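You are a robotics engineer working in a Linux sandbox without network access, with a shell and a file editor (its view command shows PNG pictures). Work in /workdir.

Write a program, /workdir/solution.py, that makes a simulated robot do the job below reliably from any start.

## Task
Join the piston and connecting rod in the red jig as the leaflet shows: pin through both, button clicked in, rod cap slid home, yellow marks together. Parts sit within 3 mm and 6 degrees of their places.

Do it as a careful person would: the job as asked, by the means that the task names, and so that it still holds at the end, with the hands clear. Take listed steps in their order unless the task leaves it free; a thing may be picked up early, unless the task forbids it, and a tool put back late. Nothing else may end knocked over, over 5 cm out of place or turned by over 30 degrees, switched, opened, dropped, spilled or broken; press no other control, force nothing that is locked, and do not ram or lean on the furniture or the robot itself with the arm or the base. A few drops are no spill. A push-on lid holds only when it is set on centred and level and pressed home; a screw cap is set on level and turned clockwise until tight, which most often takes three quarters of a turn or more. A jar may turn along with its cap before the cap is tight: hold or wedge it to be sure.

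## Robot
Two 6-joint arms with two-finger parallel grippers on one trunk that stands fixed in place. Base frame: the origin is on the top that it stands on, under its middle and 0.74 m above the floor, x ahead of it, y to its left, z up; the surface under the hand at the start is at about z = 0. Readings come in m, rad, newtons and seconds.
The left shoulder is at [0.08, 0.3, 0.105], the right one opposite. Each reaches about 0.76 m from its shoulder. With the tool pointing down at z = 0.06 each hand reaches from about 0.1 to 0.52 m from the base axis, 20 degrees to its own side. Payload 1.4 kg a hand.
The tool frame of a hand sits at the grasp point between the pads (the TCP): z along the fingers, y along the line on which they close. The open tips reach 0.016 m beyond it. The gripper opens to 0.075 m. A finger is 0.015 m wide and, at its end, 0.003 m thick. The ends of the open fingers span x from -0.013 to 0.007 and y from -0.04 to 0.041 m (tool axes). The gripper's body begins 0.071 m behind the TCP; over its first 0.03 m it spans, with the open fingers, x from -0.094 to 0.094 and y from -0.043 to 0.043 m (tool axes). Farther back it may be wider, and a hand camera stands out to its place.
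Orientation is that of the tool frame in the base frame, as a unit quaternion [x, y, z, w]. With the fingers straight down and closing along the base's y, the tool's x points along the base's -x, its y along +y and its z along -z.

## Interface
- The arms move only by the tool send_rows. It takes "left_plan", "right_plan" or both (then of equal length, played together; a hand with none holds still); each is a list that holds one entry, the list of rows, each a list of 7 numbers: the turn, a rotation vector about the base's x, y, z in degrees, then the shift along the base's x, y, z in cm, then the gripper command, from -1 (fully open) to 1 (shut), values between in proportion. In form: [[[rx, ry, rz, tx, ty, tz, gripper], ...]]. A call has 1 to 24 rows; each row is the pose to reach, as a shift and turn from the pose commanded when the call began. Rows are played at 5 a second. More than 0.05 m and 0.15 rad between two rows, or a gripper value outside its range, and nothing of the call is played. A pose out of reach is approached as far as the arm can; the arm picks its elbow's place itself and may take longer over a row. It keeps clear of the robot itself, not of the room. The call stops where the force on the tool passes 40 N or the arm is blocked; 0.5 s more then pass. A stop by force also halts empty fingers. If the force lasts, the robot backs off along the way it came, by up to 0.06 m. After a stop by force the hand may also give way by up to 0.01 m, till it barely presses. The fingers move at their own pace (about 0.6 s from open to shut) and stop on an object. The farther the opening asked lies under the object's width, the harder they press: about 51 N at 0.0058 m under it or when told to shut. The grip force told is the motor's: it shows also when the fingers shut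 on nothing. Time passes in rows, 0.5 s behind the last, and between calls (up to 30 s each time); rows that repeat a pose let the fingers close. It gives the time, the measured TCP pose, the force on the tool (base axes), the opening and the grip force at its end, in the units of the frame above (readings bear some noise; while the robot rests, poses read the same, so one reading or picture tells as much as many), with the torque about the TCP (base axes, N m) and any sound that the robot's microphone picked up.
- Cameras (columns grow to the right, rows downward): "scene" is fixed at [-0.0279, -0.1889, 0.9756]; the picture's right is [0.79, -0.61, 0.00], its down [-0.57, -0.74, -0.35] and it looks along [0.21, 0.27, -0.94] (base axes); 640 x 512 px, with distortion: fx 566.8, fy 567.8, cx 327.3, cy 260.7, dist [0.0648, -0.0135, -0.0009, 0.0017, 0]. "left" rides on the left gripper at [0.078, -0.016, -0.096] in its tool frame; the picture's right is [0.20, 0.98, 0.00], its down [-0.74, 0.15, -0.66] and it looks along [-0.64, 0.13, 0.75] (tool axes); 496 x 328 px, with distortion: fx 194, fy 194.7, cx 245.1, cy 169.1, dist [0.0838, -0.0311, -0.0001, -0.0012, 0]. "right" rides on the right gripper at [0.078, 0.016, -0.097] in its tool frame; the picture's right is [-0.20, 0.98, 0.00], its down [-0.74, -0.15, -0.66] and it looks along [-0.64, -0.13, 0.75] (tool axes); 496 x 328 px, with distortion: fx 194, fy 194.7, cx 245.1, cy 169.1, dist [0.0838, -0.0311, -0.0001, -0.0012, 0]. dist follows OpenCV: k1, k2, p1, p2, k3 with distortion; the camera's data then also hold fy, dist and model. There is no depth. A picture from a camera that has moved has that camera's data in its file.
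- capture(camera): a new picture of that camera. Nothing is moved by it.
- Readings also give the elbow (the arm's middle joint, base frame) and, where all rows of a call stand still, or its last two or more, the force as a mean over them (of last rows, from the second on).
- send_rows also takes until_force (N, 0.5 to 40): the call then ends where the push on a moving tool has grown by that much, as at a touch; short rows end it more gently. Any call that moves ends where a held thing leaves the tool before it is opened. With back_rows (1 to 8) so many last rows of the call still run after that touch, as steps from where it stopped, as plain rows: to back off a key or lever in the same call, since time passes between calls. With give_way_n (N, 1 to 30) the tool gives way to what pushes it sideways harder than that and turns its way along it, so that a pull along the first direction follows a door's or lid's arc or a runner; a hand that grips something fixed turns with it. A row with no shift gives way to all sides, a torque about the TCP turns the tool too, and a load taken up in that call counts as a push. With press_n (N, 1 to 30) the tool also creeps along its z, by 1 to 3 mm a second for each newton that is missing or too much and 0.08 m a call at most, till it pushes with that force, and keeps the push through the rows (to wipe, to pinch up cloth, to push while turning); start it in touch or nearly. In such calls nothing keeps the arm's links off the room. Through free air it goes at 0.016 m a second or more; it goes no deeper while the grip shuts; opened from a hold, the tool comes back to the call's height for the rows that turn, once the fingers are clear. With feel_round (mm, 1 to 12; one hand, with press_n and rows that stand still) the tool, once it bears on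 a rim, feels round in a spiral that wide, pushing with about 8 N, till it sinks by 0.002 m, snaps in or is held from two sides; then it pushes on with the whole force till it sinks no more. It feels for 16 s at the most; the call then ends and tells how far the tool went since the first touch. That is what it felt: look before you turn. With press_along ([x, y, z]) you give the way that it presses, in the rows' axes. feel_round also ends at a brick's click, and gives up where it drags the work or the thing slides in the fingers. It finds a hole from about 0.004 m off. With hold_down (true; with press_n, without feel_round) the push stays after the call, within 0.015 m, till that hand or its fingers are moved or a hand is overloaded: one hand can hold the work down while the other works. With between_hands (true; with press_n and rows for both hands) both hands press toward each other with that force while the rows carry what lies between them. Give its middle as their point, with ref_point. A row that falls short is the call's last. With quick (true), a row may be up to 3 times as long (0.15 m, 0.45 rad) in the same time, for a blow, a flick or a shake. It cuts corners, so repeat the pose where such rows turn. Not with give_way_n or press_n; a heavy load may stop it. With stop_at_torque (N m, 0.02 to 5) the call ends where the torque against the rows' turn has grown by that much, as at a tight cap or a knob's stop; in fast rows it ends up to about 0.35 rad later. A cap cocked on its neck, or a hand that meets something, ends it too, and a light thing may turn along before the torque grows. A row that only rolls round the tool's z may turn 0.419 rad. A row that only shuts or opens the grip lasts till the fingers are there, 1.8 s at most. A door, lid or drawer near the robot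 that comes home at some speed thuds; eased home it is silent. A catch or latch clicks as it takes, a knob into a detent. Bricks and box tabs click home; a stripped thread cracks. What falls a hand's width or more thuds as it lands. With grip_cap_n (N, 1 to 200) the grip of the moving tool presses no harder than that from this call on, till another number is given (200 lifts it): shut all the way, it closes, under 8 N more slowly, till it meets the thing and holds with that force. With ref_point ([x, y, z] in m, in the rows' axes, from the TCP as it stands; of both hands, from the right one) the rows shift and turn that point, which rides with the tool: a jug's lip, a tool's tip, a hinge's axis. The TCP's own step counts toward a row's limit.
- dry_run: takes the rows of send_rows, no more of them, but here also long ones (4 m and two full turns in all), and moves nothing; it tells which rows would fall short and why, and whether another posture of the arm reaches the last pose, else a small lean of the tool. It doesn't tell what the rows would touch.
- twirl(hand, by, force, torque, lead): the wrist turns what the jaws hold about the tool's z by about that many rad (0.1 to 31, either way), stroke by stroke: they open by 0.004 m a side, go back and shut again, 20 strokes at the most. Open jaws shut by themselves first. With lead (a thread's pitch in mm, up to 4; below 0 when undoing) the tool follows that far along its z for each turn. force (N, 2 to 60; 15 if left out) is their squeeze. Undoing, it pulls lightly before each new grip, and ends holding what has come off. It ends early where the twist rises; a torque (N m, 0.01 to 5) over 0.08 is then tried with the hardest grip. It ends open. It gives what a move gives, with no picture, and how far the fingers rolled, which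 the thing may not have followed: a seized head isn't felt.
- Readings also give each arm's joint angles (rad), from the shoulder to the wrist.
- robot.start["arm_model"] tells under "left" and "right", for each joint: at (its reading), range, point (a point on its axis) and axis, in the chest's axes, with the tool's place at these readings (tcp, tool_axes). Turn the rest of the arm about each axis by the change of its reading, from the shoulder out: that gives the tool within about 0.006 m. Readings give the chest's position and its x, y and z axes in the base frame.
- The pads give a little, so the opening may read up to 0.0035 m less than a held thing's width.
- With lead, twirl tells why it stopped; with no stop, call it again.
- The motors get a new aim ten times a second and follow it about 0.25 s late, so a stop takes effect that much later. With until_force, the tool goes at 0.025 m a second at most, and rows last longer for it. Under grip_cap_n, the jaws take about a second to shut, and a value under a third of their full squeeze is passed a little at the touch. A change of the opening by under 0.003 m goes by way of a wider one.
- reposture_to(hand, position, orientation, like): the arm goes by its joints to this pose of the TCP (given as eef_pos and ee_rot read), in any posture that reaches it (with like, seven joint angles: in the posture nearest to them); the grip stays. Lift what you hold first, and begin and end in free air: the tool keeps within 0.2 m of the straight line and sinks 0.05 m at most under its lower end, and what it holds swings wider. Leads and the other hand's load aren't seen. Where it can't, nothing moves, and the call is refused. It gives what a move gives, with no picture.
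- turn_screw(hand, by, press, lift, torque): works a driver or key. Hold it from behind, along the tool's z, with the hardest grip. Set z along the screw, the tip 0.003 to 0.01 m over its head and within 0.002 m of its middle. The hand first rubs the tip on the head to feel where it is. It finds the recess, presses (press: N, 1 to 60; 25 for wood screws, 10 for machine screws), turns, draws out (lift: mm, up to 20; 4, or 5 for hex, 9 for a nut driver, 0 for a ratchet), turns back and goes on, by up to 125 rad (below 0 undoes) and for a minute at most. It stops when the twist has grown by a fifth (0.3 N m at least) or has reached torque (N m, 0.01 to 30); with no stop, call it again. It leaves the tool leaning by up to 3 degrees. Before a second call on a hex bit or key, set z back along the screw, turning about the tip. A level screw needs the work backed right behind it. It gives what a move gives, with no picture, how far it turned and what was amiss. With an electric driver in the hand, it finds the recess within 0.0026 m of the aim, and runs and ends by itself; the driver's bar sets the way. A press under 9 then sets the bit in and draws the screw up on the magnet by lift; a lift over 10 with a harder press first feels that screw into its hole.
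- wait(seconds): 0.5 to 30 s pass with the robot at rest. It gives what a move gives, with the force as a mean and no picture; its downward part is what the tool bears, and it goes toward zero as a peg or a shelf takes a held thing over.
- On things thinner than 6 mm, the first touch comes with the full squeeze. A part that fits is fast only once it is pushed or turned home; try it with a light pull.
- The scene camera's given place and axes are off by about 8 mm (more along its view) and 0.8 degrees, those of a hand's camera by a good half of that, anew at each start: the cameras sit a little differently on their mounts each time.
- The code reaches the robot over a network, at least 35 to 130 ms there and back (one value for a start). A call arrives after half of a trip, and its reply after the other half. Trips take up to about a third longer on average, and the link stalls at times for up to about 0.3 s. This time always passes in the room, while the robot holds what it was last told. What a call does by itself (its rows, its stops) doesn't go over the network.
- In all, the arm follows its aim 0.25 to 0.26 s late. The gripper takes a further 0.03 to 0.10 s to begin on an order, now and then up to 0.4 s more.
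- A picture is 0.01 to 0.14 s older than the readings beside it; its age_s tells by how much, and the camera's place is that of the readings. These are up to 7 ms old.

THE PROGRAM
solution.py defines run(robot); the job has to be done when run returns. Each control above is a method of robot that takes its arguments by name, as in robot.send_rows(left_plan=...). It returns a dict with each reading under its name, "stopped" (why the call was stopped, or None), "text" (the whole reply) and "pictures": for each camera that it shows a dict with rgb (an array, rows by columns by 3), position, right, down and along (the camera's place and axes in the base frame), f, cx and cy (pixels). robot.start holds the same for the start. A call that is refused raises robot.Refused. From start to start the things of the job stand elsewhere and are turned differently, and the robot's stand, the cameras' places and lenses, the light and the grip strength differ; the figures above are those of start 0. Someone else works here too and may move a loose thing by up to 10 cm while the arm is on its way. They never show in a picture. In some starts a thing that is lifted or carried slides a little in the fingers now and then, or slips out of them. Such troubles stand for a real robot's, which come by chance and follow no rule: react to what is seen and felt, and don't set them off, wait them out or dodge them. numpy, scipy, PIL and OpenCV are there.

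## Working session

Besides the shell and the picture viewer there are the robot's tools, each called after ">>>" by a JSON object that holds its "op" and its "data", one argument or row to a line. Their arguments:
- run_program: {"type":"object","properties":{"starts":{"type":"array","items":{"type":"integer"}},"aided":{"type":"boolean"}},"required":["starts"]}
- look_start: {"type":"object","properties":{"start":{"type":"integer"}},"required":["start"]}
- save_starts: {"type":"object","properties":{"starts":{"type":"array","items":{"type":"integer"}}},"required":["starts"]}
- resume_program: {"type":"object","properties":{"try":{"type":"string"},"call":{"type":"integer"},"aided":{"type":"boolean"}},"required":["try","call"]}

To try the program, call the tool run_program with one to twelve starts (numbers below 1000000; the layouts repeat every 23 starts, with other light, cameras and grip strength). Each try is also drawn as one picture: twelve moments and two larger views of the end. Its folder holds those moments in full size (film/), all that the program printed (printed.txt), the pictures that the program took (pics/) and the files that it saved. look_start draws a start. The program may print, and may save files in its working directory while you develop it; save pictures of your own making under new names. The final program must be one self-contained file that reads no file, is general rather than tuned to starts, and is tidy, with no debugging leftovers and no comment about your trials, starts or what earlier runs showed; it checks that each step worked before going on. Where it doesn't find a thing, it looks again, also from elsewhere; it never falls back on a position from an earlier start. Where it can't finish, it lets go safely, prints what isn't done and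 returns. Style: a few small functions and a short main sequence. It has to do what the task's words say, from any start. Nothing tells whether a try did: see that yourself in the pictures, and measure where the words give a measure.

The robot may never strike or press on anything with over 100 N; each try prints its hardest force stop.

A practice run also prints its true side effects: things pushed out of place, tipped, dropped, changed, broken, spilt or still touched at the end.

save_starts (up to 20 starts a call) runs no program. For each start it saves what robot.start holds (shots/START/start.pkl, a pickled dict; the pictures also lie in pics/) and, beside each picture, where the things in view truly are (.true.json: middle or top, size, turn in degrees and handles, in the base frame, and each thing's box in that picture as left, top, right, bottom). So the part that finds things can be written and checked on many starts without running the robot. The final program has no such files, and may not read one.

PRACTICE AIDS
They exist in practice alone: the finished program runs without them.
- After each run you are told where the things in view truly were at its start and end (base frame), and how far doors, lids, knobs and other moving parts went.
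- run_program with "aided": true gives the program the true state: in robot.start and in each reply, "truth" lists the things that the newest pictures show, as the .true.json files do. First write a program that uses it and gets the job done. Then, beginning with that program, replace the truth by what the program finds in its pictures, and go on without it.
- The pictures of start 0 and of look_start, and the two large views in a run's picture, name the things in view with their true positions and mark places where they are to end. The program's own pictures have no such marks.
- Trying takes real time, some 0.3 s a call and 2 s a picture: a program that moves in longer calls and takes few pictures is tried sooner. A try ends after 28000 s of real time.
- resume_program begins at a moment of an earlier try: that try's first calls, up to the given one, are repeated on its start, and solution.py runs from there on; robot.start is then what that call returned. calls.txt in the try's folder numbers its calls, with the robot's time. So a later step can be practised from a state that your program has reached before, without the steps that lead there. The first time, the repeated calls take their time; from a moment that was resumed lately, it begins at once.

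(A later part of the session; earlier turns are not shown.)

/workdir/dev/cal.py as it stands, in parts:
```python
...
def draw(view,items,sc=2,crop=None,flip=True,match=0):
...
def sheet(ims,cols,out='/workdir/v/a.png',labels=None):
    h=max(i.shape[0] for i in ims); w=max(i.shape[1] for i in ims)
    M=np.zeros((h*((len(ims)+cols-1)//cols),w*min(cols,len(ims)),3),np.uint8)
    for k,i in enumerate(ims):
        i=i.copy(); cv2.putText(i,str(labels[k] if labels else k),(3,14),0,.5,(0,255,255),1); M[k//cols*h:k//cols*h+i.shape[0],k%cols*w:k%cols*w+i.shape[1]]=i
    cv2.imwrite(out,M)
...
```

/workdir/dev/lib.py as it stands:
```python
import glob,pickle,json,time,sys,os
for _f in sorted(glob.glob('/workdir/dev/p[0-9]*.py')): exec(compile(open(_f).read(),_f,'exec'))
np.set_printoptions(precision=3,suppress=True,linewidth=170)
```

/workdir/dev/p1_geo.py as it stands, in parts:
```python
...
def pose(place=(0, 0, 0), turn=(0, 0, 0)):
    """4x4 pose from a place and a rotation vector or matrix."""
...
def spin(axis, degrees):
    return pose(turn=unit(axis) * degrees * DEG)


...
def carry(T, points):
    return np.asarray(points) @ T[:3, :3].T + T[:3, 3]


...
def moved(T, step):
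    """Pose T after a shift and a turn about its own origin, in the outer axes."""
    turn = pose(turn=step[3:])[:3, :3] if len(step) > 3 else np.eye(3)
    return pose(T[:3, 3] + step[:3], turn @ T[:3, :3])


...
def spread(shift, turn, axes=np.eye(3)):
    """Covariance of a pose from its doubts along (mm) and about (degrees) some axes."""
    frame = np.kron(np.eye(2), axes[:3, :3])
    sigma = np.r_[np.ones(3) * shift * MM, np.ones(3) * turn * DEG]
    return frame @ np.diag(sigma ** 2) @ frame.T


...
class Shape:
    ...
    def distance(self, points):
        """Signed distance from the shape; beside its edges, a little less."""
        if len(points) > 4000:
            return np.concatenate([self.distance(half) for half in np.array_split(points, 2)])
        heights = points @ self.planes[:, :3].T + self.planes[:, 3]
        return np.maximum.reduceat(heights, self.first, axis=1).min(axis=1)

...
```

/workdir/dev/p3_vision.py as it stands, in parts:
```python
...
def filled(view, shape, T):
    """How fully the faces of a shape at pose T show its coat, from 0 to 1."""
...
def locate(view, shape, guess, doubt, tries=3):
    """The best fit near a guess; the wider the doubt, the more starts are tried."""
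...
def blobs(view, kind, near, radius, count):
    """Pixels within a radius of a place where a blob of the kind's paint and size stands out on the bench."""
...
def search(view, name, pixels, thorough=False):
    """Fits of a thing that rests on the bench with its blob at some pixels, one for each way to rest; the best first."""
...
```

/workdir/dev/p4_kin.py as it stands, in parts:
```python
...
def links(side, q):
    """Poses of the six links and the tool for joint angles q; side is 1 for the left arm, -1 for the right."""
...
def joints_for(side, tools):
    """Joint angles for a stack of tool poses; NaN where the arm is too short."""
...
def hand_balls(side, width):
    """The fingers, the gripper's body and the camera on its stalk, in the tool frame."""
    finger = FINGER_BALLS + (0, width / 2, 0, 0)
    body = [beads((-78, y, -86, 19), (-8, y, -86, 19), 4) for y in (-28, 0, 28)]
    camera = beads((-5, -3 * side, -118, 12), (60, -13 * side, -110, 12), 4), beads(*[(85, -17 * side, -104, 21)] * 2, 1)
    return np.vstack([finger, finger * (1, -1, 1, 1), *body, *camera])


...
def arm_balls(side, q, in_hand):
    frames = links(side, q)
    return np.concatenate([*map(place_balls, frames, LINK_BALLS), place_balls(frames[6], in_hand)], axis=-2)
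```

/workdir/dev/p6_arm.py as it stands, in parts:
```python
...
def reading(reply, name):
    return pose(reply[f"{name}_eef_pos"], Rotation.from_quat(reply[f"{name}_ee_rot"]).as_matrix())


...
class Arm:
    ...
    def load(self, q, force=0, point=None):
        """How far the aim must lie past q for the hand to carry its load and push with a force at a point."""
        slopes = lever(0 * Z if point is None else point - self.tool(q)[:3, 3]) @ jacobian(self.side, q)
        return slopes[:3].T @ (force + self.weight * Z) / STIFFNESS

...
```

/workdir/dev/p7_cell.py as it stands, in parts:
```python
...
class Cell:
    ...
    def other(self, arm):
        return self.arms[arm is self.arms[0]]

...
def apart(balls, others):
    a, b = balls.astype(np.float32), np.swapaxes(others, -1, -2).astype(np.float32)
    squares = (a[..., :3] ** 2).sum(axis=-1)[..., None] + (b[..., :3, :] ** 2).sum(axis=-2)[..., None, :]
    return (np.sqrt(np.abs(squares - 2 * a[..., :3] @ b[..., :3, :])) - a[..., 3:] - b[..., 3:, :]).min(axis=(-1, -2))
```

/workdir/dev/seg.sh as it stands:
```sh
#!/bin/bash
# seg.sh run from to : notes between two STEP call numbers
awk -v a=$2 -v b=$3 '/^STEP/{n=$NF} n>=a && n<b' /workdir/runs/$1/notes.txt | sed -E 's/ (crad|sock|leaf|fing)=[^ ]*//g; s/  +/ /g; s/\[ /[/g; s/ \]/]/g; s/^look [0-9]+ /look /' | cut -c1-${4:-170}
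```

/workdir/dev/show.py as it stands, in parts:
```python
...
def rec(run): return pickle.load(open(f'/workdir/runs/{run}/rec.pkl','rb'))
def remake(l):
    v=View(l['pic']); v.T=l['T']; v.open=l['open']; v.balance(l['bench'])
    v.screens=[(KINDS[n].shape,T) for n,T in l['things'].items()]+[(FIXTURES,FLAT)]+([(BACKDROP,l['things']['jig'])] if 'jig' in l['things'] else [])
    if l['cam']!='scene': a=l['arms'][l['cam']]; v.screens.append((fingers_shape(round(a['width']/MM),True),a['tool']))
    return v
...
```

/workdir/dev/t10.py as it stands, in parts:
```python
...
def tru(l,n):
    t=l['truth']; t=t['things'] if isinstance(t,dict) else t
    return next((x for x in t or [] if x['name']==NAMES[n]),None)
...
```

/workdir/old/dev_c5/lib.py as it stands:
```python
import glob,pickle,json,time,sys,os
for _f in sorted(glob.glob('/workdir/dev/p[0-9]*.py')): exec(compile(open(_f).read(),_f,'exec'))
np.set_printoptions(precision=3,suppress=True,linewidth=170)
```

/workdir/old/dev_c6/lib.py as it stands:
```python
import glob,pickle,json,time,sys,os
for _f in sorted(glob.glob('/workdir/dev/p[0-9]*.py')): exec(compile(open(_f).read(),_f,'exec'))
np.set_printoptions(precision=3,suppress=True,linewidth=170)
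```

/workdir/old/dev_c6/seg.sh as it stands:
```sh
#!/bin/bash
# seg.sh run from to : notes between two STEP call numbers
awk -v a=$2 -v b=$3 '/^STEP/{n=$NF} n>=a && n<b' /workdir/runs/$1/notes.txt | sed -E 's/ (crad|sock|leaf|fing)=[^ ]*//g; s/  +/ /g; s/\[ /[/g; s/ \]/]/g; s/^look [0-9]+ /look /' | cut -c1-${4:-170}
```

```bash
cd /workdir/dev; export OMP_NUM_THREADS=1; cat > t33.py <<'E'
"self collision margins at the ends of calls"
from lib import *
rows=[]
for f in sorted(glob.glob('/workdir/runs/0[12][0-9]_start*/rec.pkl')):
    if int(f.split('/')[-2][:3])<16: continue
    R=pickle.load(open(f,'rb')); q={n:np.array(R['start'][n+'_joint angles'])[JOINTS] for n in('left','right')}
    for i,(k,kw,r) in enumerate(R['calls']):
        if k!='send_rows': continue
        arm=[a for a in ('left','right') if a+'_plan' in kw][0]; sd=1 if arm=='left' else -1; oth='right' if sd==1 else 'left'
        q[arm]=np.array(r[arm+'_joint angles'])[JOINTS]
        B=arm_balls(sd,q[arm],hand_balls(sd,r[arm+'_gripper_width'])); O=arm_balls(-sd,q[oth],hand_balls(-sd,.075))
        why=''.join(v for a,v in r.items() if 'out of reach' in a); why='body' if 'body' in why else 'other' if 'other arm' in why else why[:40]
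        def D(A,C): 
            d=np.linalg.norm(A[:,None,:3]-C[:,:3],axis=2)-A[:,3:]-C[:,3]; return d.min()*1000,np.unravel_index(d.argmin(),d.shape)
        m=FIXTURES.distance(B[4:,:3])-B[4:,3]; mast=np.hypot(B[4:,0],B[4:,1])-B[4:,3]
        rows.append((f.split('/')[-2],i,why,mast.min()*1000,mast.argmin()+4,B[mast.argmin()+4,2],*D(B[20:],B[:8]),*D(B[4:],O),q[arm],q[oth]))
pickle.dump(rows,open('/tmp/sc.pkl','wb'))
fmt=lambda r:f"{r[0]} {r[1]} {r[2]:5} axis {r[3]:.0f} #{r[4]} z{r[5]:.2f} | own {r[6]:.0f} {int(r[7][0])+20},{int(r[7][1])} | other {r[8]:.0f} {int(r[9][0])+4},{int(r[9][1])} q {r[10].round(2)} o {r[11][0]:.1f}"
for r in rows:
    if r[2]: print(fmt(r))
ok=[r for r in rows if not r[2]]
for k in(3,6,8):
    print(); seen=set()
    for r in sorted(ok,key=lambda r:r[k]):
        if (r[0],r[1]//15) in seen: continue
        seen.add((r[0],r[1]//15)); print(fmt(r))
        if len(seen)>7: break
print(len(arm_balls(1,FOLDED,hand_balls(1,.075))),[len(b) for b in LINK_BALLS],len(FINGER_BALLS))
E
python t33.py
```

```text
017_start6 44 body  axis 22 #63 z0.22 | own 47 115,5 | other 158 18,9 q [ 1.94 -0.28  2.    1.27  1.78 -0.25] o -1.0
019_start2 238 body  axis 37 #107 z0.13 | own 120 115,3 | other 172 18,8 q [ 1.4  -0.01  2.19  0.79  1.44 -0.87] o -0.8
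020_start1 191 body  axis 16 #29 z0.13 | own 112 115,2 | other 140 25,8 q [ 1.62 -0.39  2.42  0.41  1.92  0.46] o -1.2
020_start15 196 body  axis 154 #99 z0.21 | own 12 115,3 | other 337 99,8 q [ 1.04 -0.52  2.28  1.04  1.56 -0.04] o -0.4
020_start15 205 body  axis 143 #99 z0.20 | own 17 115,3 | other 334 99,8 q [ 1.01 -0.5   2.3   1.01  1.43 -0.4 ] o -0.4
020_start4 161 other axis 113 #11 z0.37 | own 181 115,7 | other 20 18,28 q [ 1.24  0.67  0.91  1.14  1.59 -0.05] o 0.0
020_start4 166 other axis 74 #11 z0.37 | own 144 115,7 | other 24 18,29 q [ 1.4   0.71  0.84  1.39  1.4  -0.35] o 0.0
020_start4 179 other axis 68 #11 z0.35 | own 186 115,7 | other 7 18,29 q [1.4  0.79 0.81 1.22 1.68 0.26] o 0.0
020_start4 185 other axis 70 #11 z0.35 | own 201 115,7 | other 12 18,29 q [1.4  0.73 0.96 1.09 1.69 0.26] o 0.0
020_start4 196 other axis 66 #11 z0.35 | own 196 115,7 | other 9 18,29 q [1.41 0.79 0.81 1.18 1.69 0.28] o 0.0
020_start4 198 other axis 66 #11 z0.35 | own 196 115,7 | other 9 18,29 q [1.41 0.79 0.81 1.18 1.69 0.29] o 0.0
020_start4 200 other axis 66 #11 z0.35 | own 196 115,7 | other 9 18,29 q [1.41 0.78 0.82 1.18 1.69 0.29] o 0.0
020_start4 202 other axis 66 #11 z0.35 | own 196 115,7 | other 9 18,29 q [1.41 0.78 0.83 1.18 1.69 0.29] o 0.0
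020_start4 209 other axis 76 #11 z0.36 | own 169 115,7 | other 16 18,29 q [ 1.38  0.68  1.01  1.16  1.44 -0.08] o 0.0
020_start9 203 body  axis 9 #18 z0.28 | own 89 115,3 | other 263 18,8 q [ 1.71 -0.28  2.16  1.05  1.65  0.58] o 0.0
020_start9 211 body  axis 5 #18 z0.28 | own 44 115,3 | other 262 18,8 q [ 1.78 -0.29  2.19  0.98  1.5  -0.38] o 0.0

016_start13 31       axis -27 #13 z0.37 | own 231 67,7 | other 51 18,8 q [1.75 0.56 1.12 1.24 1.54 0.95] o 0.0
020_start9 52       axis -8 #25 z0.33 | own 99 115,7 | other 227 63,67 q [ 1.63 -0.14  1.45  1.4   1.71 -0.32] o -0.0
017_start0 36       axis -6 #65 z0.40 | own 150 115,7 | other 206 63,11 q [ 1.69 -0.12  1.21  1.42  1.71  0.53] o -0.2
017_start0 92       axis -4 #14 z0.39 | own 233 20,7 | other 37 67,8 q [1.84 0.49 1.13 1.2  2.09 1.8 ] o -0.2
016_start4 129       axis -1 #17 z0.23 | own 55 29,3 | other 121 17,9 q [ 1.68 -0.01  2.17  1.34  1.83 -0.67] o -1.6
016_start9 81       axis 2 #115 z0.26 | own 171 67,5 | other 141 18,67 q [1.27 0.21 1.69 1.25 1.09 0.87] o 0.0
016_start9 35       axis 2 #115 z0.26 | own 167 67,5 | other 144 18,67 q [1.28 0.21 1.7  1.26 1.1  0.88] o 0.0
020_start9 201       axis 4 #25 z0.18 | own 92 115,3 | other 261 18,8 q [ 1.7  -0.27  2.12  1.09  1.66  0.59] o 0.0

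016_start7 87       axis 218 #63 z0.12 | own 0 115,4 | other 351 17,29 q [ 0.74 -0.31  2.33  1.33  1.8  -0.34] o 0.0
016_start5 90       axis 220 #63 z0.11 | own 1 115,4 | other 354 17,29 q [ 0.71 -0.29  2.33  1.31  1.78 -0.36] o 0.0
018_start6 161       axis 205 #63 z0.12 | own 1 115,3 | other 384 16,9 q [ 0.71 -0.3   2.34  1.16  1.56 -0.4 ] o -0.6
016_start5 88       axis 221 #63 z0.11 | own 1 115,4 | other 356 17,29 q [ 0.71 -0.29  2.34  1.31  1.79 -0.36] o 0.0
017_start6 65       axis 205 #63 z0.12 | own 5 115,4 | other 379 16,9 q [ 0.72 -0.23  2.3   1.21  1.57 -0.4 ] o -0.6
018_start11 235       axis 227 #108 z0.11 | own 7 115,2 | other 383 107,2 q [ 0.7  -0.16  2.39  0.89  1.56 -0.25] o -0.6
016_start4 172       axis 216 #63 z0.11 | own 7 115,4 | other 348 17,29 q [ 0.74 -0.28  2.34  1.3   1.79 -0.41] o 0.0
018_start11 240       axis 229 #108 z0.11 | own 9 115,2 | other 383 107,2 q [ 0.7  -0.16  2.38  0.89  1.57 -0.25] o -0.6

020_start4 180       axis 68 #11 z0.35 | own 186 115,7 | other 7 18,29 q [1.4  0.79 0.81 1.22 1.68 0.26] o 0.0
020_start4 177       axis 67 #11 z0.35 | own 190 115,7 | other 8 18,29 q [1.41 0.8  0.8  1.22 1.7  0.28] o 0.0
020_start4 195       axis 65 #11 z0.35 | own 196 115,7 | other 9 18,29 q [1.42 0.79 0.8  1.18 1.7  0.28] o 0.0
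020_start4 218       axis 55 #12 z0.36 | own 252 20,7 | other 21 18,115 q [1.48 0.63 1.11 0.95 1.95 0.65] o 0.0
020_start4 163       axis 107 #11 z0.36 | own 238 20,7 | other 27 18,29 q [1.26 0.65 1.09 1.17 1.57 1.39] o 0.0
020_start8 270       axis 39 #13 z0.37 | own 186 115,7 | other 28 99,6 q [ 1.53  0.51  1.27  0.97  1.47 -0.23] o -0.6
020_start8 264       axis 39 #13 z0.37 | own 188 115,7 | other 29 99,6 q [ 1.54  0.49  1.28  0.96  1.47 -0.23] o -0.6
020_start15 185       axis 127 #115 z0.26 | own 224 20,7 | other 30 115,8 q [1.2  0.4  1.27 1.2  1.51 1.42] o -1.2
116 [3, 7, 6, 4, 3] 38
```

```bash
cd /workdir/dev; export OMP_NUM_THREADS=1; cat > t33.py <<'E'
"self collision margins of commanded rows"
from lib import *
import re
rows=[]
for f in sorted(glob.glob('/workdir/runs/0[12][0-9]_start*/rec.pkl')):
    if int(f.split('/')[-2][:3])<16: continue
    R=pickle.load(open(f,'rb')); q={n:np.array(R['start'][n+'_joint angles'])[JOINTS] for n in('left','right')}; C={n:reading(R['start'],n) for n in q}
    sync={m['call']:m for m in R['moves']}
    for i,(k,kw,r) in enumerate(R['calls']):
        if k=='reposture_to': C[kw['hand']]=pose(kw['position'],Rotation.from_quat(kw['orientation']).as_matrix())
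        if k!='send_rows': continue
        arm=[a for a in ('left','right') if a+'_plan' in kw][0]; sd=1 if arm=='left' else -1; oth='right' if sd==1 else 'left'
        P=np.array([moved(C[arm],np.r_[np.array(x[3:6])/100,np.array(x[:3])*DEG]) for x in kw[arm+'_plan'][0]]); Q=joints_for(sd,P)
        C[arm]=links(sd,sync[i]['aim'])[6] if i in sync else P[-1]; q[arm]=np.array(r[arm+'_joint angles'])[JOINTS]
        why=''.join(v for a,v in r.items() if 'out of reach' in a); n=int(re.findall(r'row (\d+)',why)[0]) if why else 99; why='body' if 'body' in why else 'other' if 'other arm' in why else why[:40]
        B=arm_balls(sd,Q,hand_balls(sd,r[arm+'_gripper_width'])); O=arm_balls(-sd,q[oth],hand_balls(-sd,r[oth+'_gripper_width']))
        m=FIXTURES.distance(B[:,4:,:3].reshape(-1,3)).reshape(len(Q),-1)-B[:,4:,3]; m[B[:,4:,2]<.05]=1
        own=apart(B[:,20:],B[:,:8]); other=apart(B[:,4:],O)
        for j in range(min(n,len(Q))):
            if np.isfinite(Q[j]).all(): rows.append((f.split('/')[-2],i,why*(j==n-1),m[j].min()*1000,m[j].argmin()+4,B[j,m[j].argmin()+4,:3].round(2),own[j]*1000,other[j]*1000,Q[j],j))
pickle.dump(rows,open('/tmp/sc.pkl','wb'))
fmt=lambda r:f"{r[0]} {r[1]}.{r[9]} {r[2]:5} mast {r[3]:.0f} #{r[4]} {r[5]} | own {r[6]:.0f} | other {r[7]:.0f} q {r[8].round(2)}"
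for r in rows:
    if r[2]: print(fmt(r))
ok=[r for r in rows if not r[2]]
for k in(3,6,7):
    print(); seen=set()
    for r in sorted(ok,key=lambda r:r[k]):
        if (r[0],r[1]//15) in seen: continue
        seen.add((r[0],r[1]//15)); print(fmt(r))
        if len(seen)>6: break
E
python t33.py
```

```text
Traceback (most recent call last):
  File "/workdir/dev/t33.py", line 8, in <module>
    sync={m['call']:m for m in R['moves']}
          ~^^^^^^^^
KeyError: 'call'
```

```bash
cd /workdir/dev; export OMP_NUM_THREADS=1; sed -i 's/\[:3\])<16/[:3])<18/' t33.py; python t33.py
```

```text
019_start2 238.5 body  mast 10 #25 [ 0.05 -0.01  0.1 ] | own 122 | other 175 q [ 1.4   0.02  2.22  0.75  1.44 -0.89]
020_start1 191.5 body  mast 0 #29 [ 0.02 -0.03  0.11] | own 98 | other 150 q [ 1.63 -0.39  2.46  0.45  1.94  0.48]
020_start15 196.5 body  mast 60 #32 [0.14 0.17 0.07] | own -6 | other 343 q [ 1.04 -0.48  2.33  1.1   1.56 -0.04]
020_start15 205.6 body  mast 49 #32 [0.14 0.17 0.06] | own -3 | other 346 q [ 1.01 -0.46  2.36  1.08  1.45 -0.4 ]
020_start4 161.22 other mast 98 #70 [ 0.18 -0.19  0.11] | own 189 | other 2 q [ 1.27  0.72  0.86  1.11  1.59 -0.07]
020_start4 166.3 other mast 94 #32 [ 0.17 -0.17  0.1 ] | own 157 | other 13 q [ 1.39  0.75  0.8   1.35  1.38 -0.42]
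020_start4 179.1 other mast 84 #115 [ 0.09 -0.07  0.19] | own 175 | other 12 q [1.4  0.73 0.84 1.25 1.67 0.21]
020_start4 185.8 other mast 46 #74 [ 0.15 -0.2   0.05] | own 218 | other 17 q [1.4  0.78 0.98 1.   1.71 0.29]
020_start4 196.0 other mast 85 #32 [ 0.18 -0.16  0.09] | own 191 | other 7 q [1.4  0.76 0.83 1.21 1.67 0.32]
020_start4 198.1 other mast 83 #32 [ 0.18 -0.16  0.09] | own 194 | other 4 q [1.39 0.76 0.84 1.21 1.66 0.37]
020_start4 200.0 other mast 84 #32 [ 0.18 -0.16  0.09] | own 191 | other 7 q [1.4  0.75 0.84 1.21 1.66 0.32]
020_start4 202.0 other mast 82 #70 [ 0.12 -0.19  0.09] | own 187 | other 4 q [1.39 0.76 0.85 1.2  1.69 0.27]
020_start4 209.12 other mast 70 #32 [ 0.17 -0.18  0.08] | own 177 | other 12 q [ 1.4   0.72  0.95  1.14  1.45 -0.16]
020_start9 203.2 body  mast 18 #26 [ 0.01 -0.04  0.17] | own 87 | other 266 q [ 1.71 -0.3   2.19  1.01  1.64  0.57]
020_start9 211.1 body  mast -6 #103 [-0.01 -0.04  0.18] | own 43 | other 259 q [ 1.78 -0.27  2.22  0.95  1.5  -0.39]

019_start7 257.20       mast -9 #64 [-0.02 -0.04  0.19] | own 212 | other 116 q [ 1.63  0.28  1.53  1.12  1.28 -1.16]
020_start9 211.0       mast -5 #103 [-0.01 -0.04  0.19] | own 44 | other 262 q [ 1.78 -0.29  2.21  0.96  1.5  -0.39]
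020_start9 208.6       mast -1 #103 [-0.01 -0.04  0.2 ] | own 49 | other 257 q [ 1.77 -0.27  2.14  1.04  1.51 -0.39]
020_start8 351.2       mast 4 #36 [-0.04  0.05  0.05] | own 96 | other 244 q [ 2.42 -0.27  2.54  0.68  2.08 -1.82]
019_start21 198.7       mast 8 #25 [0.03 0.05 0.09] | own 73 | other 233 q [ 1.58 -0.19  2.43  0.84  1.41 -0.97]
020_start8 338.2       mast 9 #71 [0.03 0.02 0.1 ] | own 74 | other 188 q [ 1.48 -0.21  2.11  0.87  1.51 -0.01]
019_start2 247.7       mast 11 #25 [ 0.05 -0.01  0.09] | own 121 | other 178 q [ 1.39  0.02  2.23  0.73  1.42 -0.88]

020_start15 196.4       mast 63 #70 [0.13 0.16 0.07] | own -3 | other 343 q [ 1.04 -0.49  2.33  1.09  1.56 -0.04]
018_start6 161.7       mast 41 #72 [0.14 0.21 0.05] | own -0 | other 385 q [ 0.71 -0.3   2.35  1.15  1.54 -0.42]
018_start11 235.7       mast 61 #29 [ 0.17 -0.18  0.07] | own 5 | other 384 q [ 0.7  -0.14  2.41  0.85  1.58 -0.25]
020_start8 367.7       mast 48 #32 [0.11 0.37 0.06] | own 7 | other 319 q [-1.04 -0.59  2.42  1.26  1.76  1.37]
018_start11 240.0       mast 69 #29 [ 0.18 -0.18  0.08] | own 9 | other 382 q [ 0.7  -0.16  2.38  0.88  1.56 -0.25]
019_start21 161.3       mast 48 #90 [0.15 0.17 0.05] | own 10 | other 294 q [ 0.8  -0.42  2.52  0.79  1.36 -0.57]
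019_start21 165.1       mast 56 #94 [0.16 0.17 0.07] | own 11 | other 293 q [ 0.8  -0.45  2.5   0.8   1.36 -0.56]

020_start4 177.6       mast 84 #70 [ 0.14 -0.2   0.09] | own 197 | other 5 q [1.41 0.81 0.77 1.19 1.7  0.28]
020_start4 204.2       mast 88 #70 [ 0.11 -0.21  0.1 ] | own 185 | other 6 q [1.41 0.85 0.67 1.29 1.69 0.29]
020_start4 183.3       mast 97 #70 [ 0.15 -0.21  0.11] | own 202 | other 7 q [1.4  0.77 0.79 1.16 1.71 0.3 ]
020_start4 211.0       mast 70 #32 [ 0.16 -0.16  0.08] | own 170 | other 15 q [ 1.38  0.68  1.01  1.15  1.44 -0.06]
020_start4 161.21       mast 105 #70 [ 0.2  -0.18  0.11] | own 187 | other 18 q [ 1.22  0.7   0.88  1.12  1.59 -0.07]
020_start8 264.3       mast 56 #115 [ 0.08 -0.04  0.17] | own 193 | other 21 q [ 1.54  0.52  1.25  0.95  1.49 -0.24]
019_start5 32.8       mast 116 #4 [0.08 0.23 0.16] | own 241 | other 25 q [1.22 0.7  0.91 1.25 1.01 1.16]
```

```bash
cd /workdir/dev; export OMP_NUM_THREADS=1; cat show.py; ./seg.sh 020_start8 19 161 130 | sed -n 1,60p
```

```text
"show.py run [look indices] : pictures with the believed things drawn in"
from cal import *
def rec(run): return pickle.load(open(f'/workdir/runs/{run}/rec.pkl','rb'))
def remake(l):
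    v=View(l['pic']); v.T=l['T']; v.open=l['open']; v.balance(l['bench'])
    v.screens=[(KINDS[n].shape,T) for n,T in l['things'].items()]+[(FIXTURES,FLAT)]+([(BACKDROP,l['things']['jig'])] if 'jig' in l['things'] else [])
    if l['cam']!='scene': a=l['arms'][l['cam']]; v.screens.append((fingers_shape(round(a['width']/MM),True),a['tool']))
    return v
if __name__=='__main__':
    R=rec(sys.argv[1]); sc=float(sys.argv[2]); ids=[int(a) for a in sys.argv[3:]] or range(len(R['looks'])); ims=[]
    for i in ids:
        l=R['looks'][i]; v=remake(l); it=[s for s in v.screens if s[0] not in (FIXTURES,BACKDROP)]
        if l['cam']=='scene': ims.append(cv2.resize(draw(v,it,sc,None,False),None,fx=.62,fy=.62,interpolation=cv2.INTER_AREA) if len(ids)>2 else draw(v,it,sc,None,False))
        else:
            im=draw(v,it,sc); ims.append(im[int(90*sc):] if sc<3 else im[int(100*sc):,int(130*sc):int(370*sc)])
    sheet(ims,int(1990//ims[-1].shape[1]),labels=list(ids))
STEP find_parts call 19
look scene c22 jig=0.63/1.0/0
look right c25 jig=0.57/0.8/1
look right c27 jig=0.59/0.9/1
look right c29 jig=0.50/0.5/0
confirm True c29 rod [0.36 -0.039 0.009] tilt 0 | true off [-7. -0. -1.] tilt 0
look left c33
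look left c35 jig=0.74/1.0/2 rod=0.59/1.0/0
look left c37
confirm False c37 piston [0.317 0.406 0.039] tilt 7 | true off [-3. 2. -0.] tilt 12
look right c40
look left c43
look left c45
confirm False c45 piston [0.22 0.496 0.025] tilt 90 | true off [-100. 92. -14.] tilt 12
look right c48
look left c51 
confirm False c51 piston [0.487 0.728 0.033] tilt 90 | true off [167. 324. -6.] tilt 12
look left c54 
look left c56 jig=0.65/0.5/0 rod=0.63/0.8/0
look left c59 jig=0.60/0.3/3
look right c64 jig=0.44/0.2/0
look right c66
confirm False c66 piston [0.04 0.224 0.037] tilt 105 | true off [-280. -180. -2.] tilt 12
look right c69 jig=0.54/0.3/0 rod=0.49/0.6/0
look right c71 jig=0.48/0.6/1 rod=0.69/0.2/1
look right c73 jig=0.56/0.4/0 rod=0.45/0.7/1
look left c77 
look left c79 jig=0.75/1.0/0 rod=0.60/1.0/0
look left c81
confirm True c81 piston [0.314 0.407 0.036] tilt 3 | true off [-6. 3. -3.] tilt 12
look right c84 jig=0.67/0.2/3 rod=0.55/0.5/1
confirm False c84 cap [0.219 -0.158 0.007] tilt 1 | true off [-5. -1. -3.] tilt 0
look right c86 
look left c89 
look left c93 
look right c97 
look left c100 
look left c102 jig=0.66/0.4/2
look right c105
look right c108 
look right c110 jig=0.55/0.8/1
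look right c112 jig=0.67/0.2/2 rod=0.55/0.5/1
confirm False c112 cap [0.219 -0.158 0.007] tilt 1 | true off [-5. -1. -3.] tilt 0
look right c114 
look right c116 jig=0.49/0.3/0 rod=0.41/0.8/1
look right c118 jig=0.38/0.3/0
look left c122 
look left c124 pist=0.46/1.0/22
look left c126 pist=0.53/0.3/4
look left c128 jig=0.68/0.5/0 rod=0.49/0.3/0
look right c131 jig=0.67/0.4/0 rod=0.56/0.2/0
look right c133 jig=0.62/0.6/1 rod=0.55/0.8/1
confirm True c133 button [0.319 -0.261 0.006] tilt 0 | true off [-8. 3. -2.] tilt 0
confirm False c133 pin [0.029 0.373 0.01] tilt 90 | true off [-49. 515. -14.] tilt 0
look right c137 
look right c139 
look left c142 jig=0.73/0.3/0 rod=0.58/0.3/0 pist=0.29/0.7/12
look left c144 pist=0.43/0.9/10
confirm False c144 pin [0.336 0.387 0.01] tilt 90 | true off [258. 529. -14.] tilt 0
look left c146 
```

```bash
cd /workdir/dev; export OMP_NUM_THREADS=1; cat > t34.py <<'E'
"t34 run thing scale half calls : search near the true place, draw the best fits"
from t10 import *
R=rec(sys.argv[1]); n=sys.argv[2]; sc=float(sys.argv[3]); half=int(sys.argv[4]); ims=[]; lab=[]; kind=KINDS[n]
for a in sys.argv[5:]:
    c=int(a); l=min(R['looks'],key=lambda l:abs(l['call']-c)); v=remake(l); v.screens=[s for s in v.screens if s[0] is not kind.shape]
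    p=np.array(tru(l,n)['centre']); F=search(v,n,blobs(v,kind,p,0.05+kind.shape.radius,3),True)
    print(c,l['bench'].round(),[(f.way,round(f.merit,2),round(f.score,2),round(f.shown,2),round(filled(v,kind.shape,f.T),2),round(f.surprise),((carry(f.T,kind.shape.middle)-p)*1000).round().tolist()) for f in F[:3]])
    ims+=[draw(v,[],sc,(p,half)),draw(v,[(kind.shape,f.T) for f in F[:1]],sc,(p,half))]; lab+=[f"c{l['call']}",'']
sheet(ims,max(1,int(1990//ims[0].shape[1])),labels=lab)
E
python t34.py 020_start8 cap 5 48 84 112; cp ../v/a.png ../v/b.png; python t34.py 020_start8 piston 4 60 33 35 37 142
```

```text
84 [148. 134. 106.] [(0, np.float64(0.14), np.float64(0.15), 1.0, np.float32(0.46), 1, [-7.0, -0.0, -1.0])]
112 [147. 132. 105.] [(0, np.float64(0.18), np.float64(0.18), 1.0, np.float32(0.59), 1, [-7.0, 0.0, -1.0])]
33 [142. 131. 106.] [(0, np.float64(0.3), np.float64(0.3), 1.0, 1, 1, [-7.0, 4.0, -0.0]), (2, np.float64(0.22), np.float64(0.22), 1.0, 1, 1, [-13.0, -5.0, -14.0]), (1, np.float64(0.21), np.float64(0.22), 0.97, 1, 5, [-17.0, -7.0, -0.0])]
35 [147. 136. 109.] [(0, np.float64(0.29), np.float64(0.31), 1.0, 1, 9, [-8.0, 2.0, -3.0]), (1, np.float64(0.28), np.float64(0.28), 1.0, 1, 1, [-19.0, -1.0, -2.0]), (2, np.float64(0.2), np.float64(0.2), 1.0, 1, 1, [-4.0, -21.0, -15.0])]
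37 [147. 136. 110.] [(0, np.float64(0.32), np.float64(0.32), 1.0, 1, 1, [-6.0, 1.0, -1.0]), (1, np.float64(0.24), np.float64(0.24), 1.0, 1, 1, [-17.0, -3.0, -0.0]), (2, np.float64(0.19), np.float64(0.2), 0.97, 1, 1, [-9.0, -8.0, -14.0])]
142 [154. 143. 115.] [(0, np.float64(0.23), np.float64(0.26), 0.78, 1, 2, [-10.0, 3.0, -1.0]), (1, np.float64(0.21), np.float64(0.23), 0.83, 1, 0, [-6.0, -7.0, -1.0]), (2, np.float64(0.16), np.float64(0.23), 0.63, np.float32(0.98), 14, [-9.0, 12.0, -15.0])]
```

View /workdir/v/b.png

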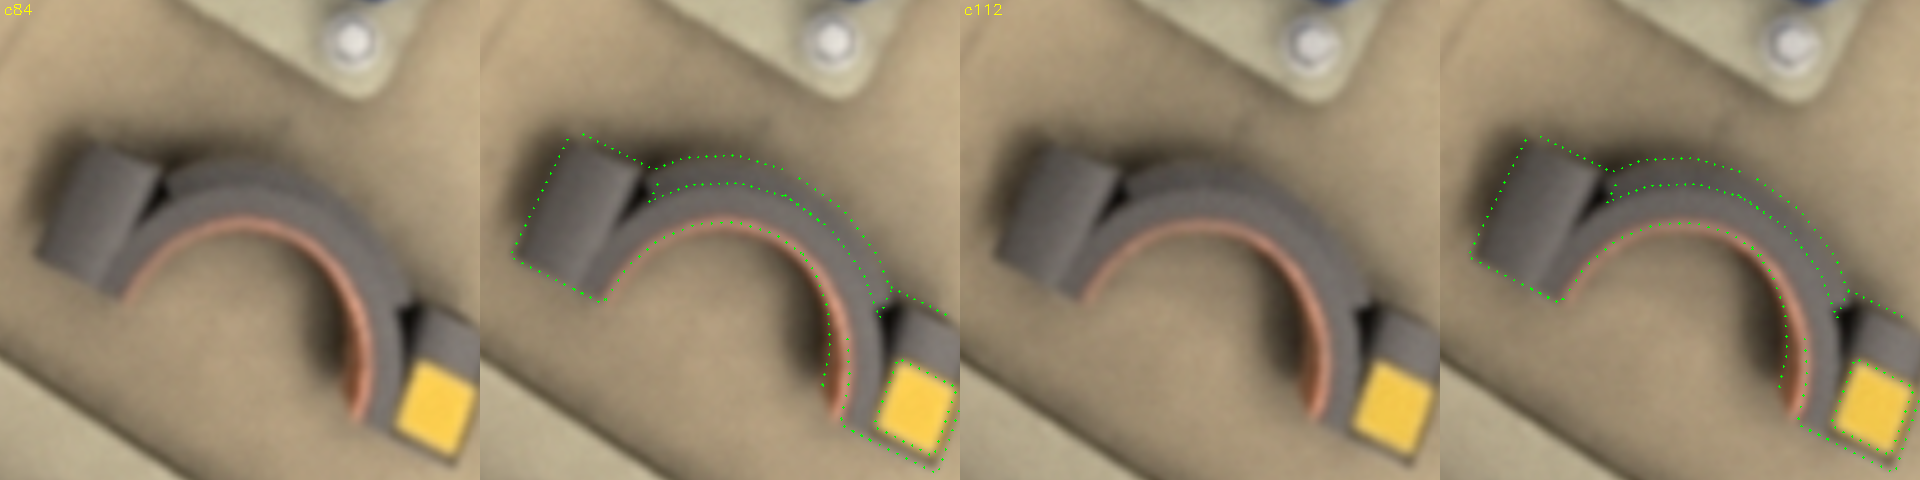

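View /workdir/v/a.png

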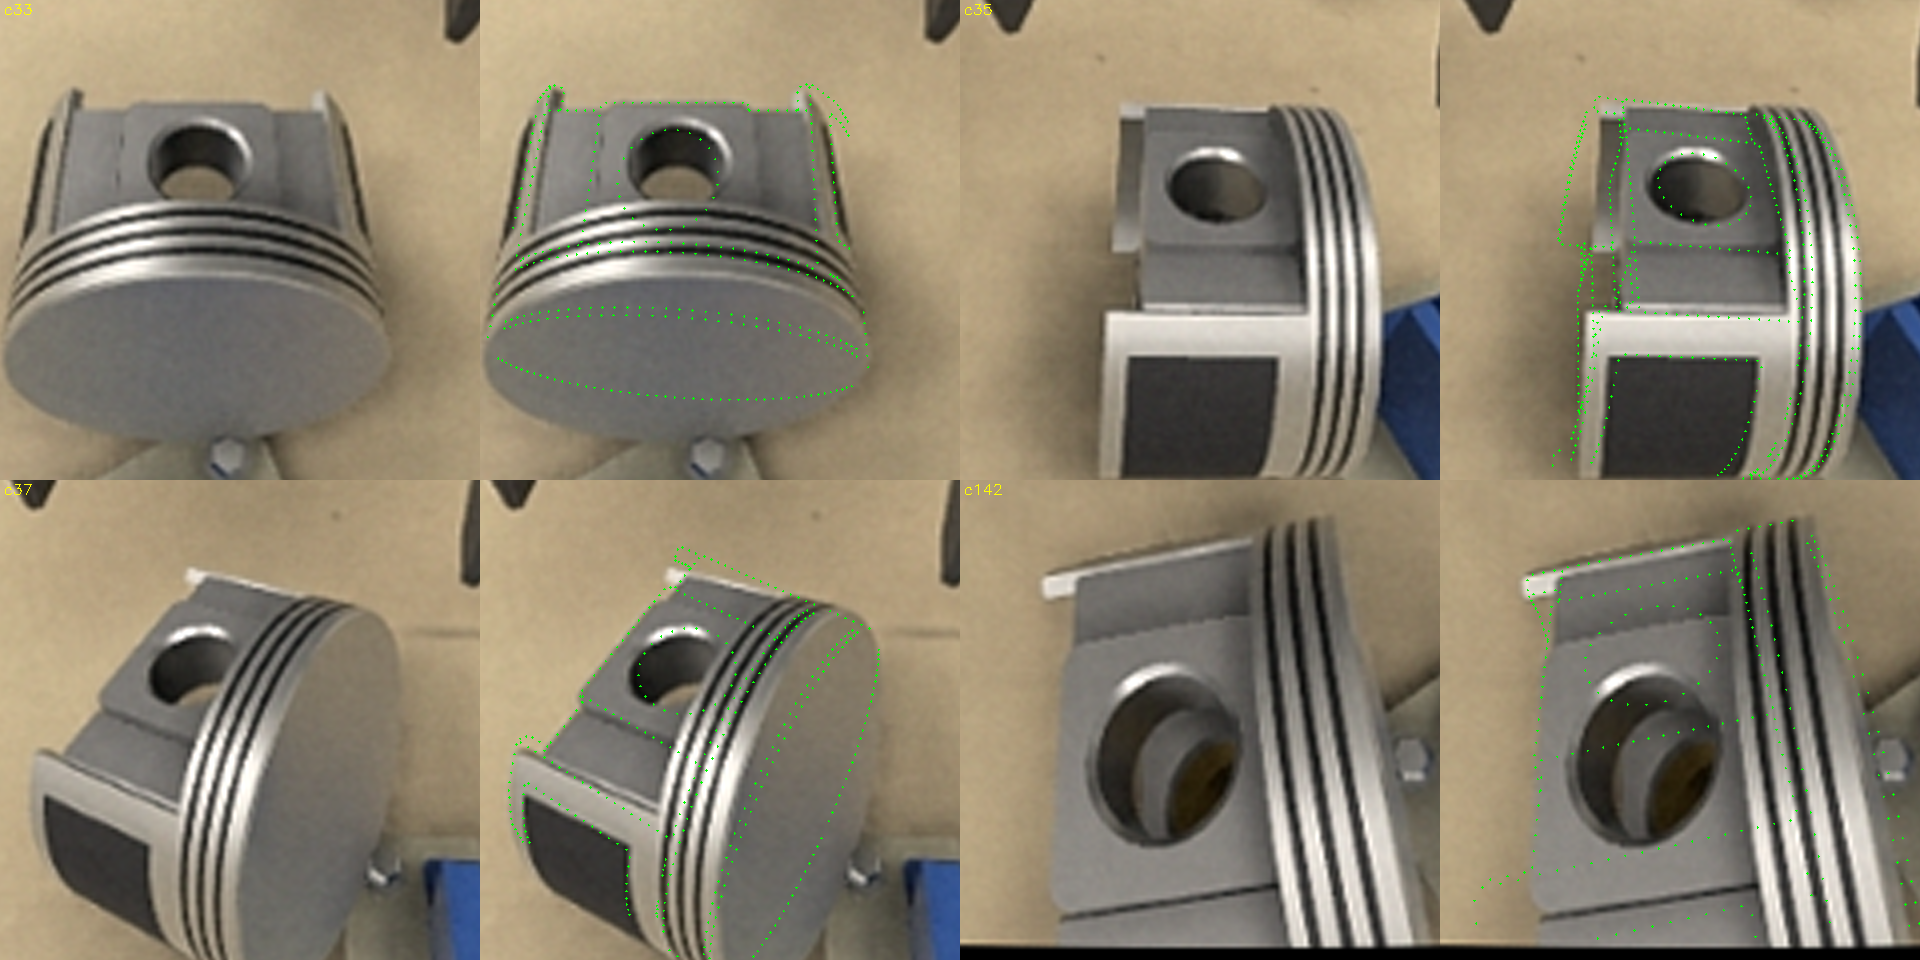

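```bash
cd /workdir/dev; export OMP_NUM_THREADS=1; cat > /tmp/t.py <<'E'
from t10 import *
for run,calls in (('020_start8',(33,35,37,77,79,81,142)),('019_start2',None),('020_start4',None)):
    R=rec(run); kind=KINDS['piston']
    L=[l for l in R['looks'] if (l['call'] in calls if calls else 'piston' in l['fits'] and l['fits']['piston'][1]>.9 and l['call']<60 and l['cam']!='scene')]
    for l in L[:7]:
        v=remake(l); v.screens=[s for s in v.screens if s[0] is not kind.shape]; t=tru(l,'piston'); p=np.array(t['centre'])
        F=search(v,'piston',blobs(v,kind,p,0.1,2),True)
        if not F: continue
        f=max((locate(v,kind.shape,g.T@spin(Y,a),spread((5,5,3),6),8) for g in F[:2] for a in (0,12)),key=lambda f:f.score)
        print(run,l['call'],t['tilt'],round(F[0].score,2),round(f.score,2),'z',(f.T[2,3]*1000).round(1),'pitch',(np.arcsin(-f.T[2,0])/DEG).round(1),'roll',(np.arctan2(f.T[2,1],f.T[2,2])/DEG).round(1),'lowest',(carry(f.T,kind.shape.points)[:,2].min()*1000).round(1))
E
PYTHONPATH=. python /tmp/t.py; python t34.py 020_start10 piston 4 60 81 83 128 140
```

```text
81 [140. 130. 113.] [(2, np.float64(0.25), np.float64(0.27), 0.84, 1, 0, [1.0, -17.0, -3.0]), (1, np.float64(0.2), np.float64(0.21), 0.91, 1, 3, [-5.0, -27.0, 11.0]), (0, np.float64(0.18), np.float64(0.19), 0.94, 1, 2, [-11.0, -27.0, 11.0])]
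83 [135. 126. 109.] [(2, np.float64(0.23), np.float64(0.24), 0.94, 1, 4, [4.0, -3.0, -2.0]), (1, np.float64(0.19), np.float64(0.19), 1.0, 1, 3, [-6.0, 12.0, 8.0]), (0, np.float64(0.18), np.float64(0.19), 0.97, 1, 3, [-13.0, 5.0, 10.0])]
128 [126. 117. 101.] [(2, np.float64(0.24), np.float64(0.24), 1.0, 1, 0, [-1.0, 3.0, -3.0]), (0, np.float64(0.21), np.float64(0.21), 1.0, 1, 1, [4.0, 5.0, 11.0]), (1, np.float64(0.21), np.float64(0.22), 0.98, 1, 1, [1.0, 1.0, 12.0])]
140 [127. 118. 101.] [(2, np.float64(0.25), np.float64(0.28), 0.78, 1, 1, [-8.0, 1.0, -5.0]), (1, np.float64(0.2), np.float64(0.21), 0.95, 1, 1, [-18.0, 2.0, 11.0]), (0, np.float64(0.19), np.float64(0.2), 0.95, 1, 2, [-10.0, 9.0, 11.0])]Traceback (most recent call last):
  File "/tmp/t.py", line 1, in <module>
    from t10 import *
  File "/workdir/dev/t10.py", line 1, in <module>
    from show import *
  File "/workdir/dev/show.py", line 2, in <module>
    from cal import *
  File "/workdir/dev/cal.py", line 1, in <module>
    from lib import *
  File "/workdir/dev/lib.py", line 2, in <module>
    for _f in sorted(glob.glob('/workdir/dev/p[0-9]*.py')): exec(compile(open(_f).read(),_f,'exec'))
                                                            ~~~~^^^^^^^^^^^^^^^^^^^^^^^^^^^^^^^^^^^^
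  File "/workdir/dev/p1_geo.py", line 6, in <module>
    import cv2
ModuleNotFoundError: No module named 'cv2'
```

View /workdir/v/a.png

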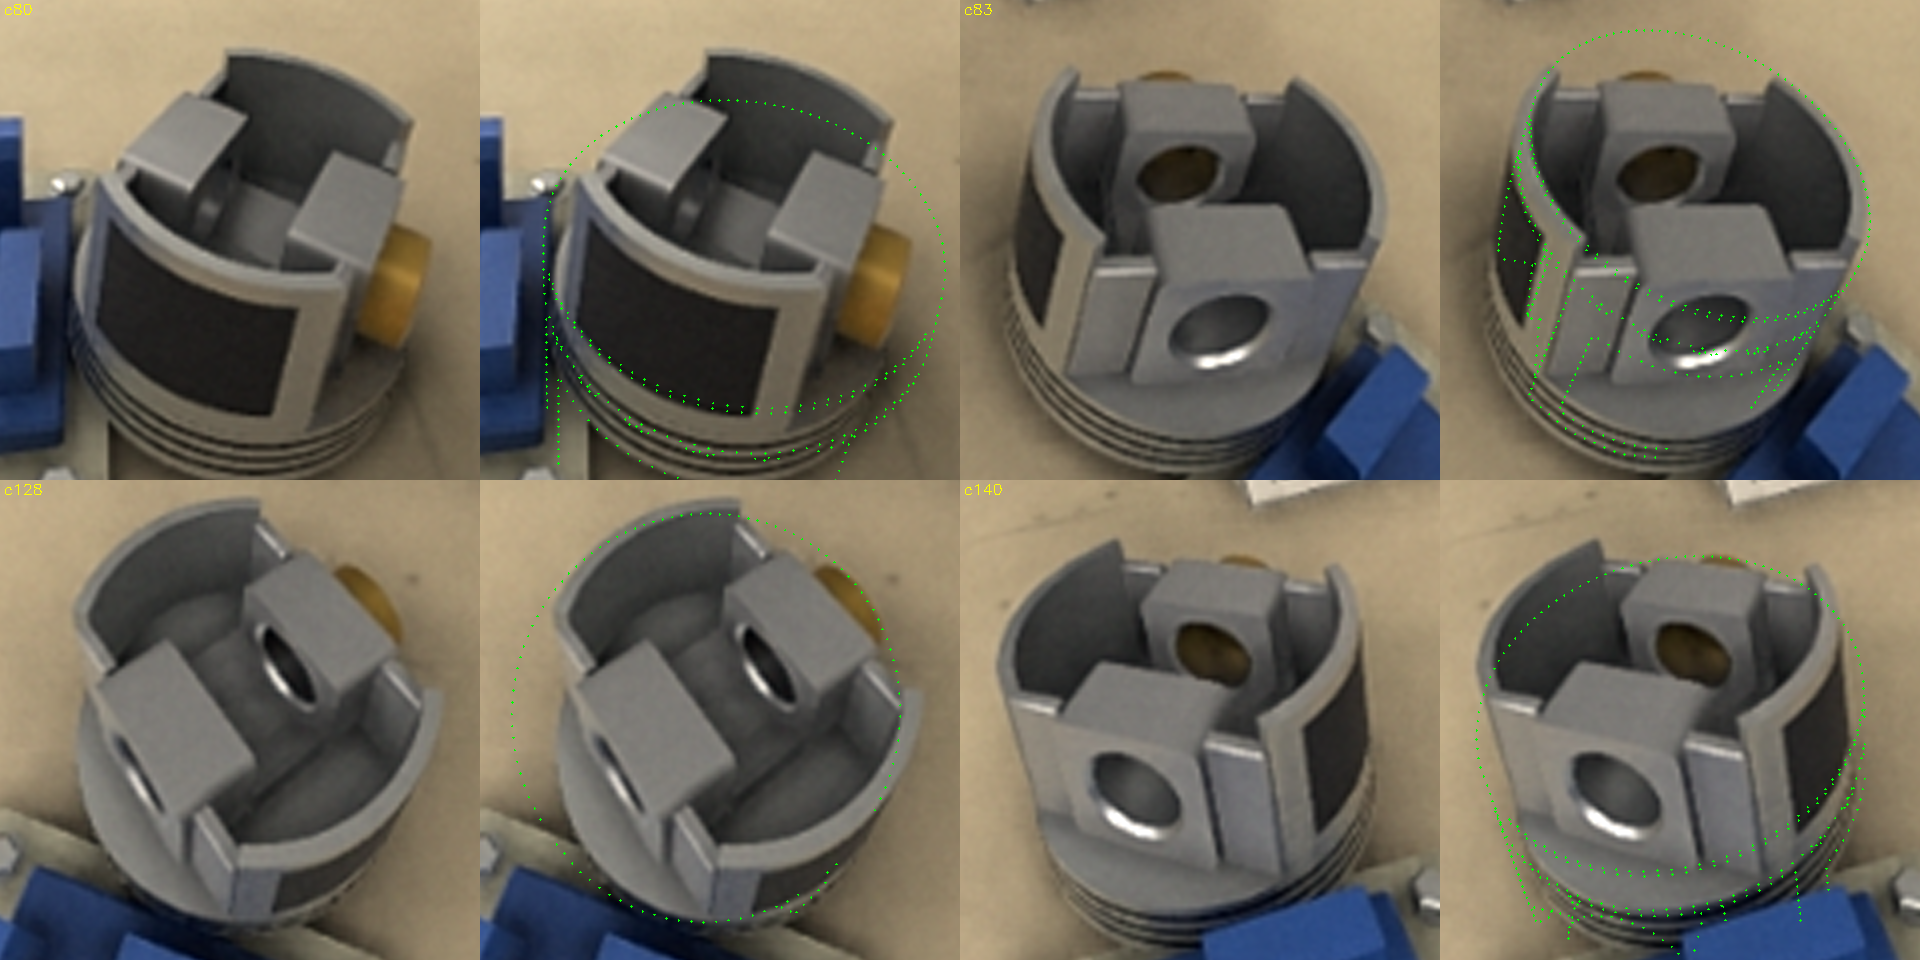

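```bash
cd /workdir/dev; export OMP_NUM_THREADS=1; cat > r <<'E'
#!/bin/bash
cd /workdir/dev; OMP_NUM_THREADS=1 PYTHONPATH=/workdir/dev:$PYTHONPATH python "$@"
E
chmod +x r; ./r /tmp/t.py; cat t31.py
```

```text
020_start8 33 12 0.3 0.51 z 36.7 pitch 10.9 roll 1.8 lowest -1.8
020_start8 35 12 0.33 0.59 z 38.5 pitch 11.6 roll 2.5 lowest -0.0
020_start8 37 12 0.32 0.6 z 38.1 pitch 11.6 roll 1.7 lowest -0.5
020_start8 77 12 0.34 0.52 z 38.0 pitch 10.7 roll 2.3 lowest -0.4
020_start8 79 12 0.34 0.6 z 38.8 pitch 11.5 roll 2.3 lowest 0.2
020_start8 81 12 0.37 0.59 z 38.3 pitch 11.6 roll 1.6 lowest -0.2
020_start8 142 12 0.29 0.35 z 32.6 pitch 7.2 roll -76.9 lowest -8.1
020_start4 40 38 0.58 0.59 z 37.8 pitch 1.1 roll 37.2 lowest -0.3
020_start4 55 38 0.55 0.56 z 37.9 pitch 0.7 roll 37.1 lowest -0.2
020_start4 59 38 0.6 0.6 z 37.6 pitch 0.8 roll 37.3 lowest -0.5
"t31 part step runs : scores of true fits (bench / elsewhere) and of false finds"
from t10 import *
n=sys.argv[1]; k=KINDS[n]; step=int(sys.argv[2]); A=[];B=[];C=[]
for run in sys.argv[3:]:
    R=rec(run); a=[];b=[];c=[]
    for i,l in enumerate(R['looks']):
        if l['cam']=='scene' or 'jig' not in l['things']: continue
        t=tru(l,n); T=l['things'].get(n); v=None
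        if T is not None and t and np.linalg.norm(carry(T,k.shape.middle)-t['centre'])<.018:
            v=remake(l); held=any(x['held']==n for x in l['arms'].values())
            f=locate(v,k.shape,T,spread(2,2))
            if f.shown>.5 and v.scale(T[:3,3])>700: (b if held else a if t['centre'][2]<.045 else []).append(f.score)
        if i%step==0:
            v=v or remake(l)
            for f in search(v,n,blobs(v,k,carry(l['things']['jig'],[.07,0,0]),.6,4)):
                free=np.mean(np.min([s_.distance(carry(inv(B_),carry(f.T,k.shape.at[::5]))) for s_,B_ in v.screens if s_ is not k.shape],axis=0)<-2*MM)<.12
                if free and (not t or np.linalg.norm(carry(f.T,k.shape.middle)-t['centre'])>.03): c.append((round(f.merit,2),l['call'],f.way))
    q=lambda x:np.percentile(x,[0,25,50,100]).round(2) if x else ''
    print(run,'bench',len(a),q(a),'held',len(b),q(b),'false',len(c),[(float(x[0]),x[1],x[2]) for x in sorted(c)[::-1][:5]],flush=True)
```

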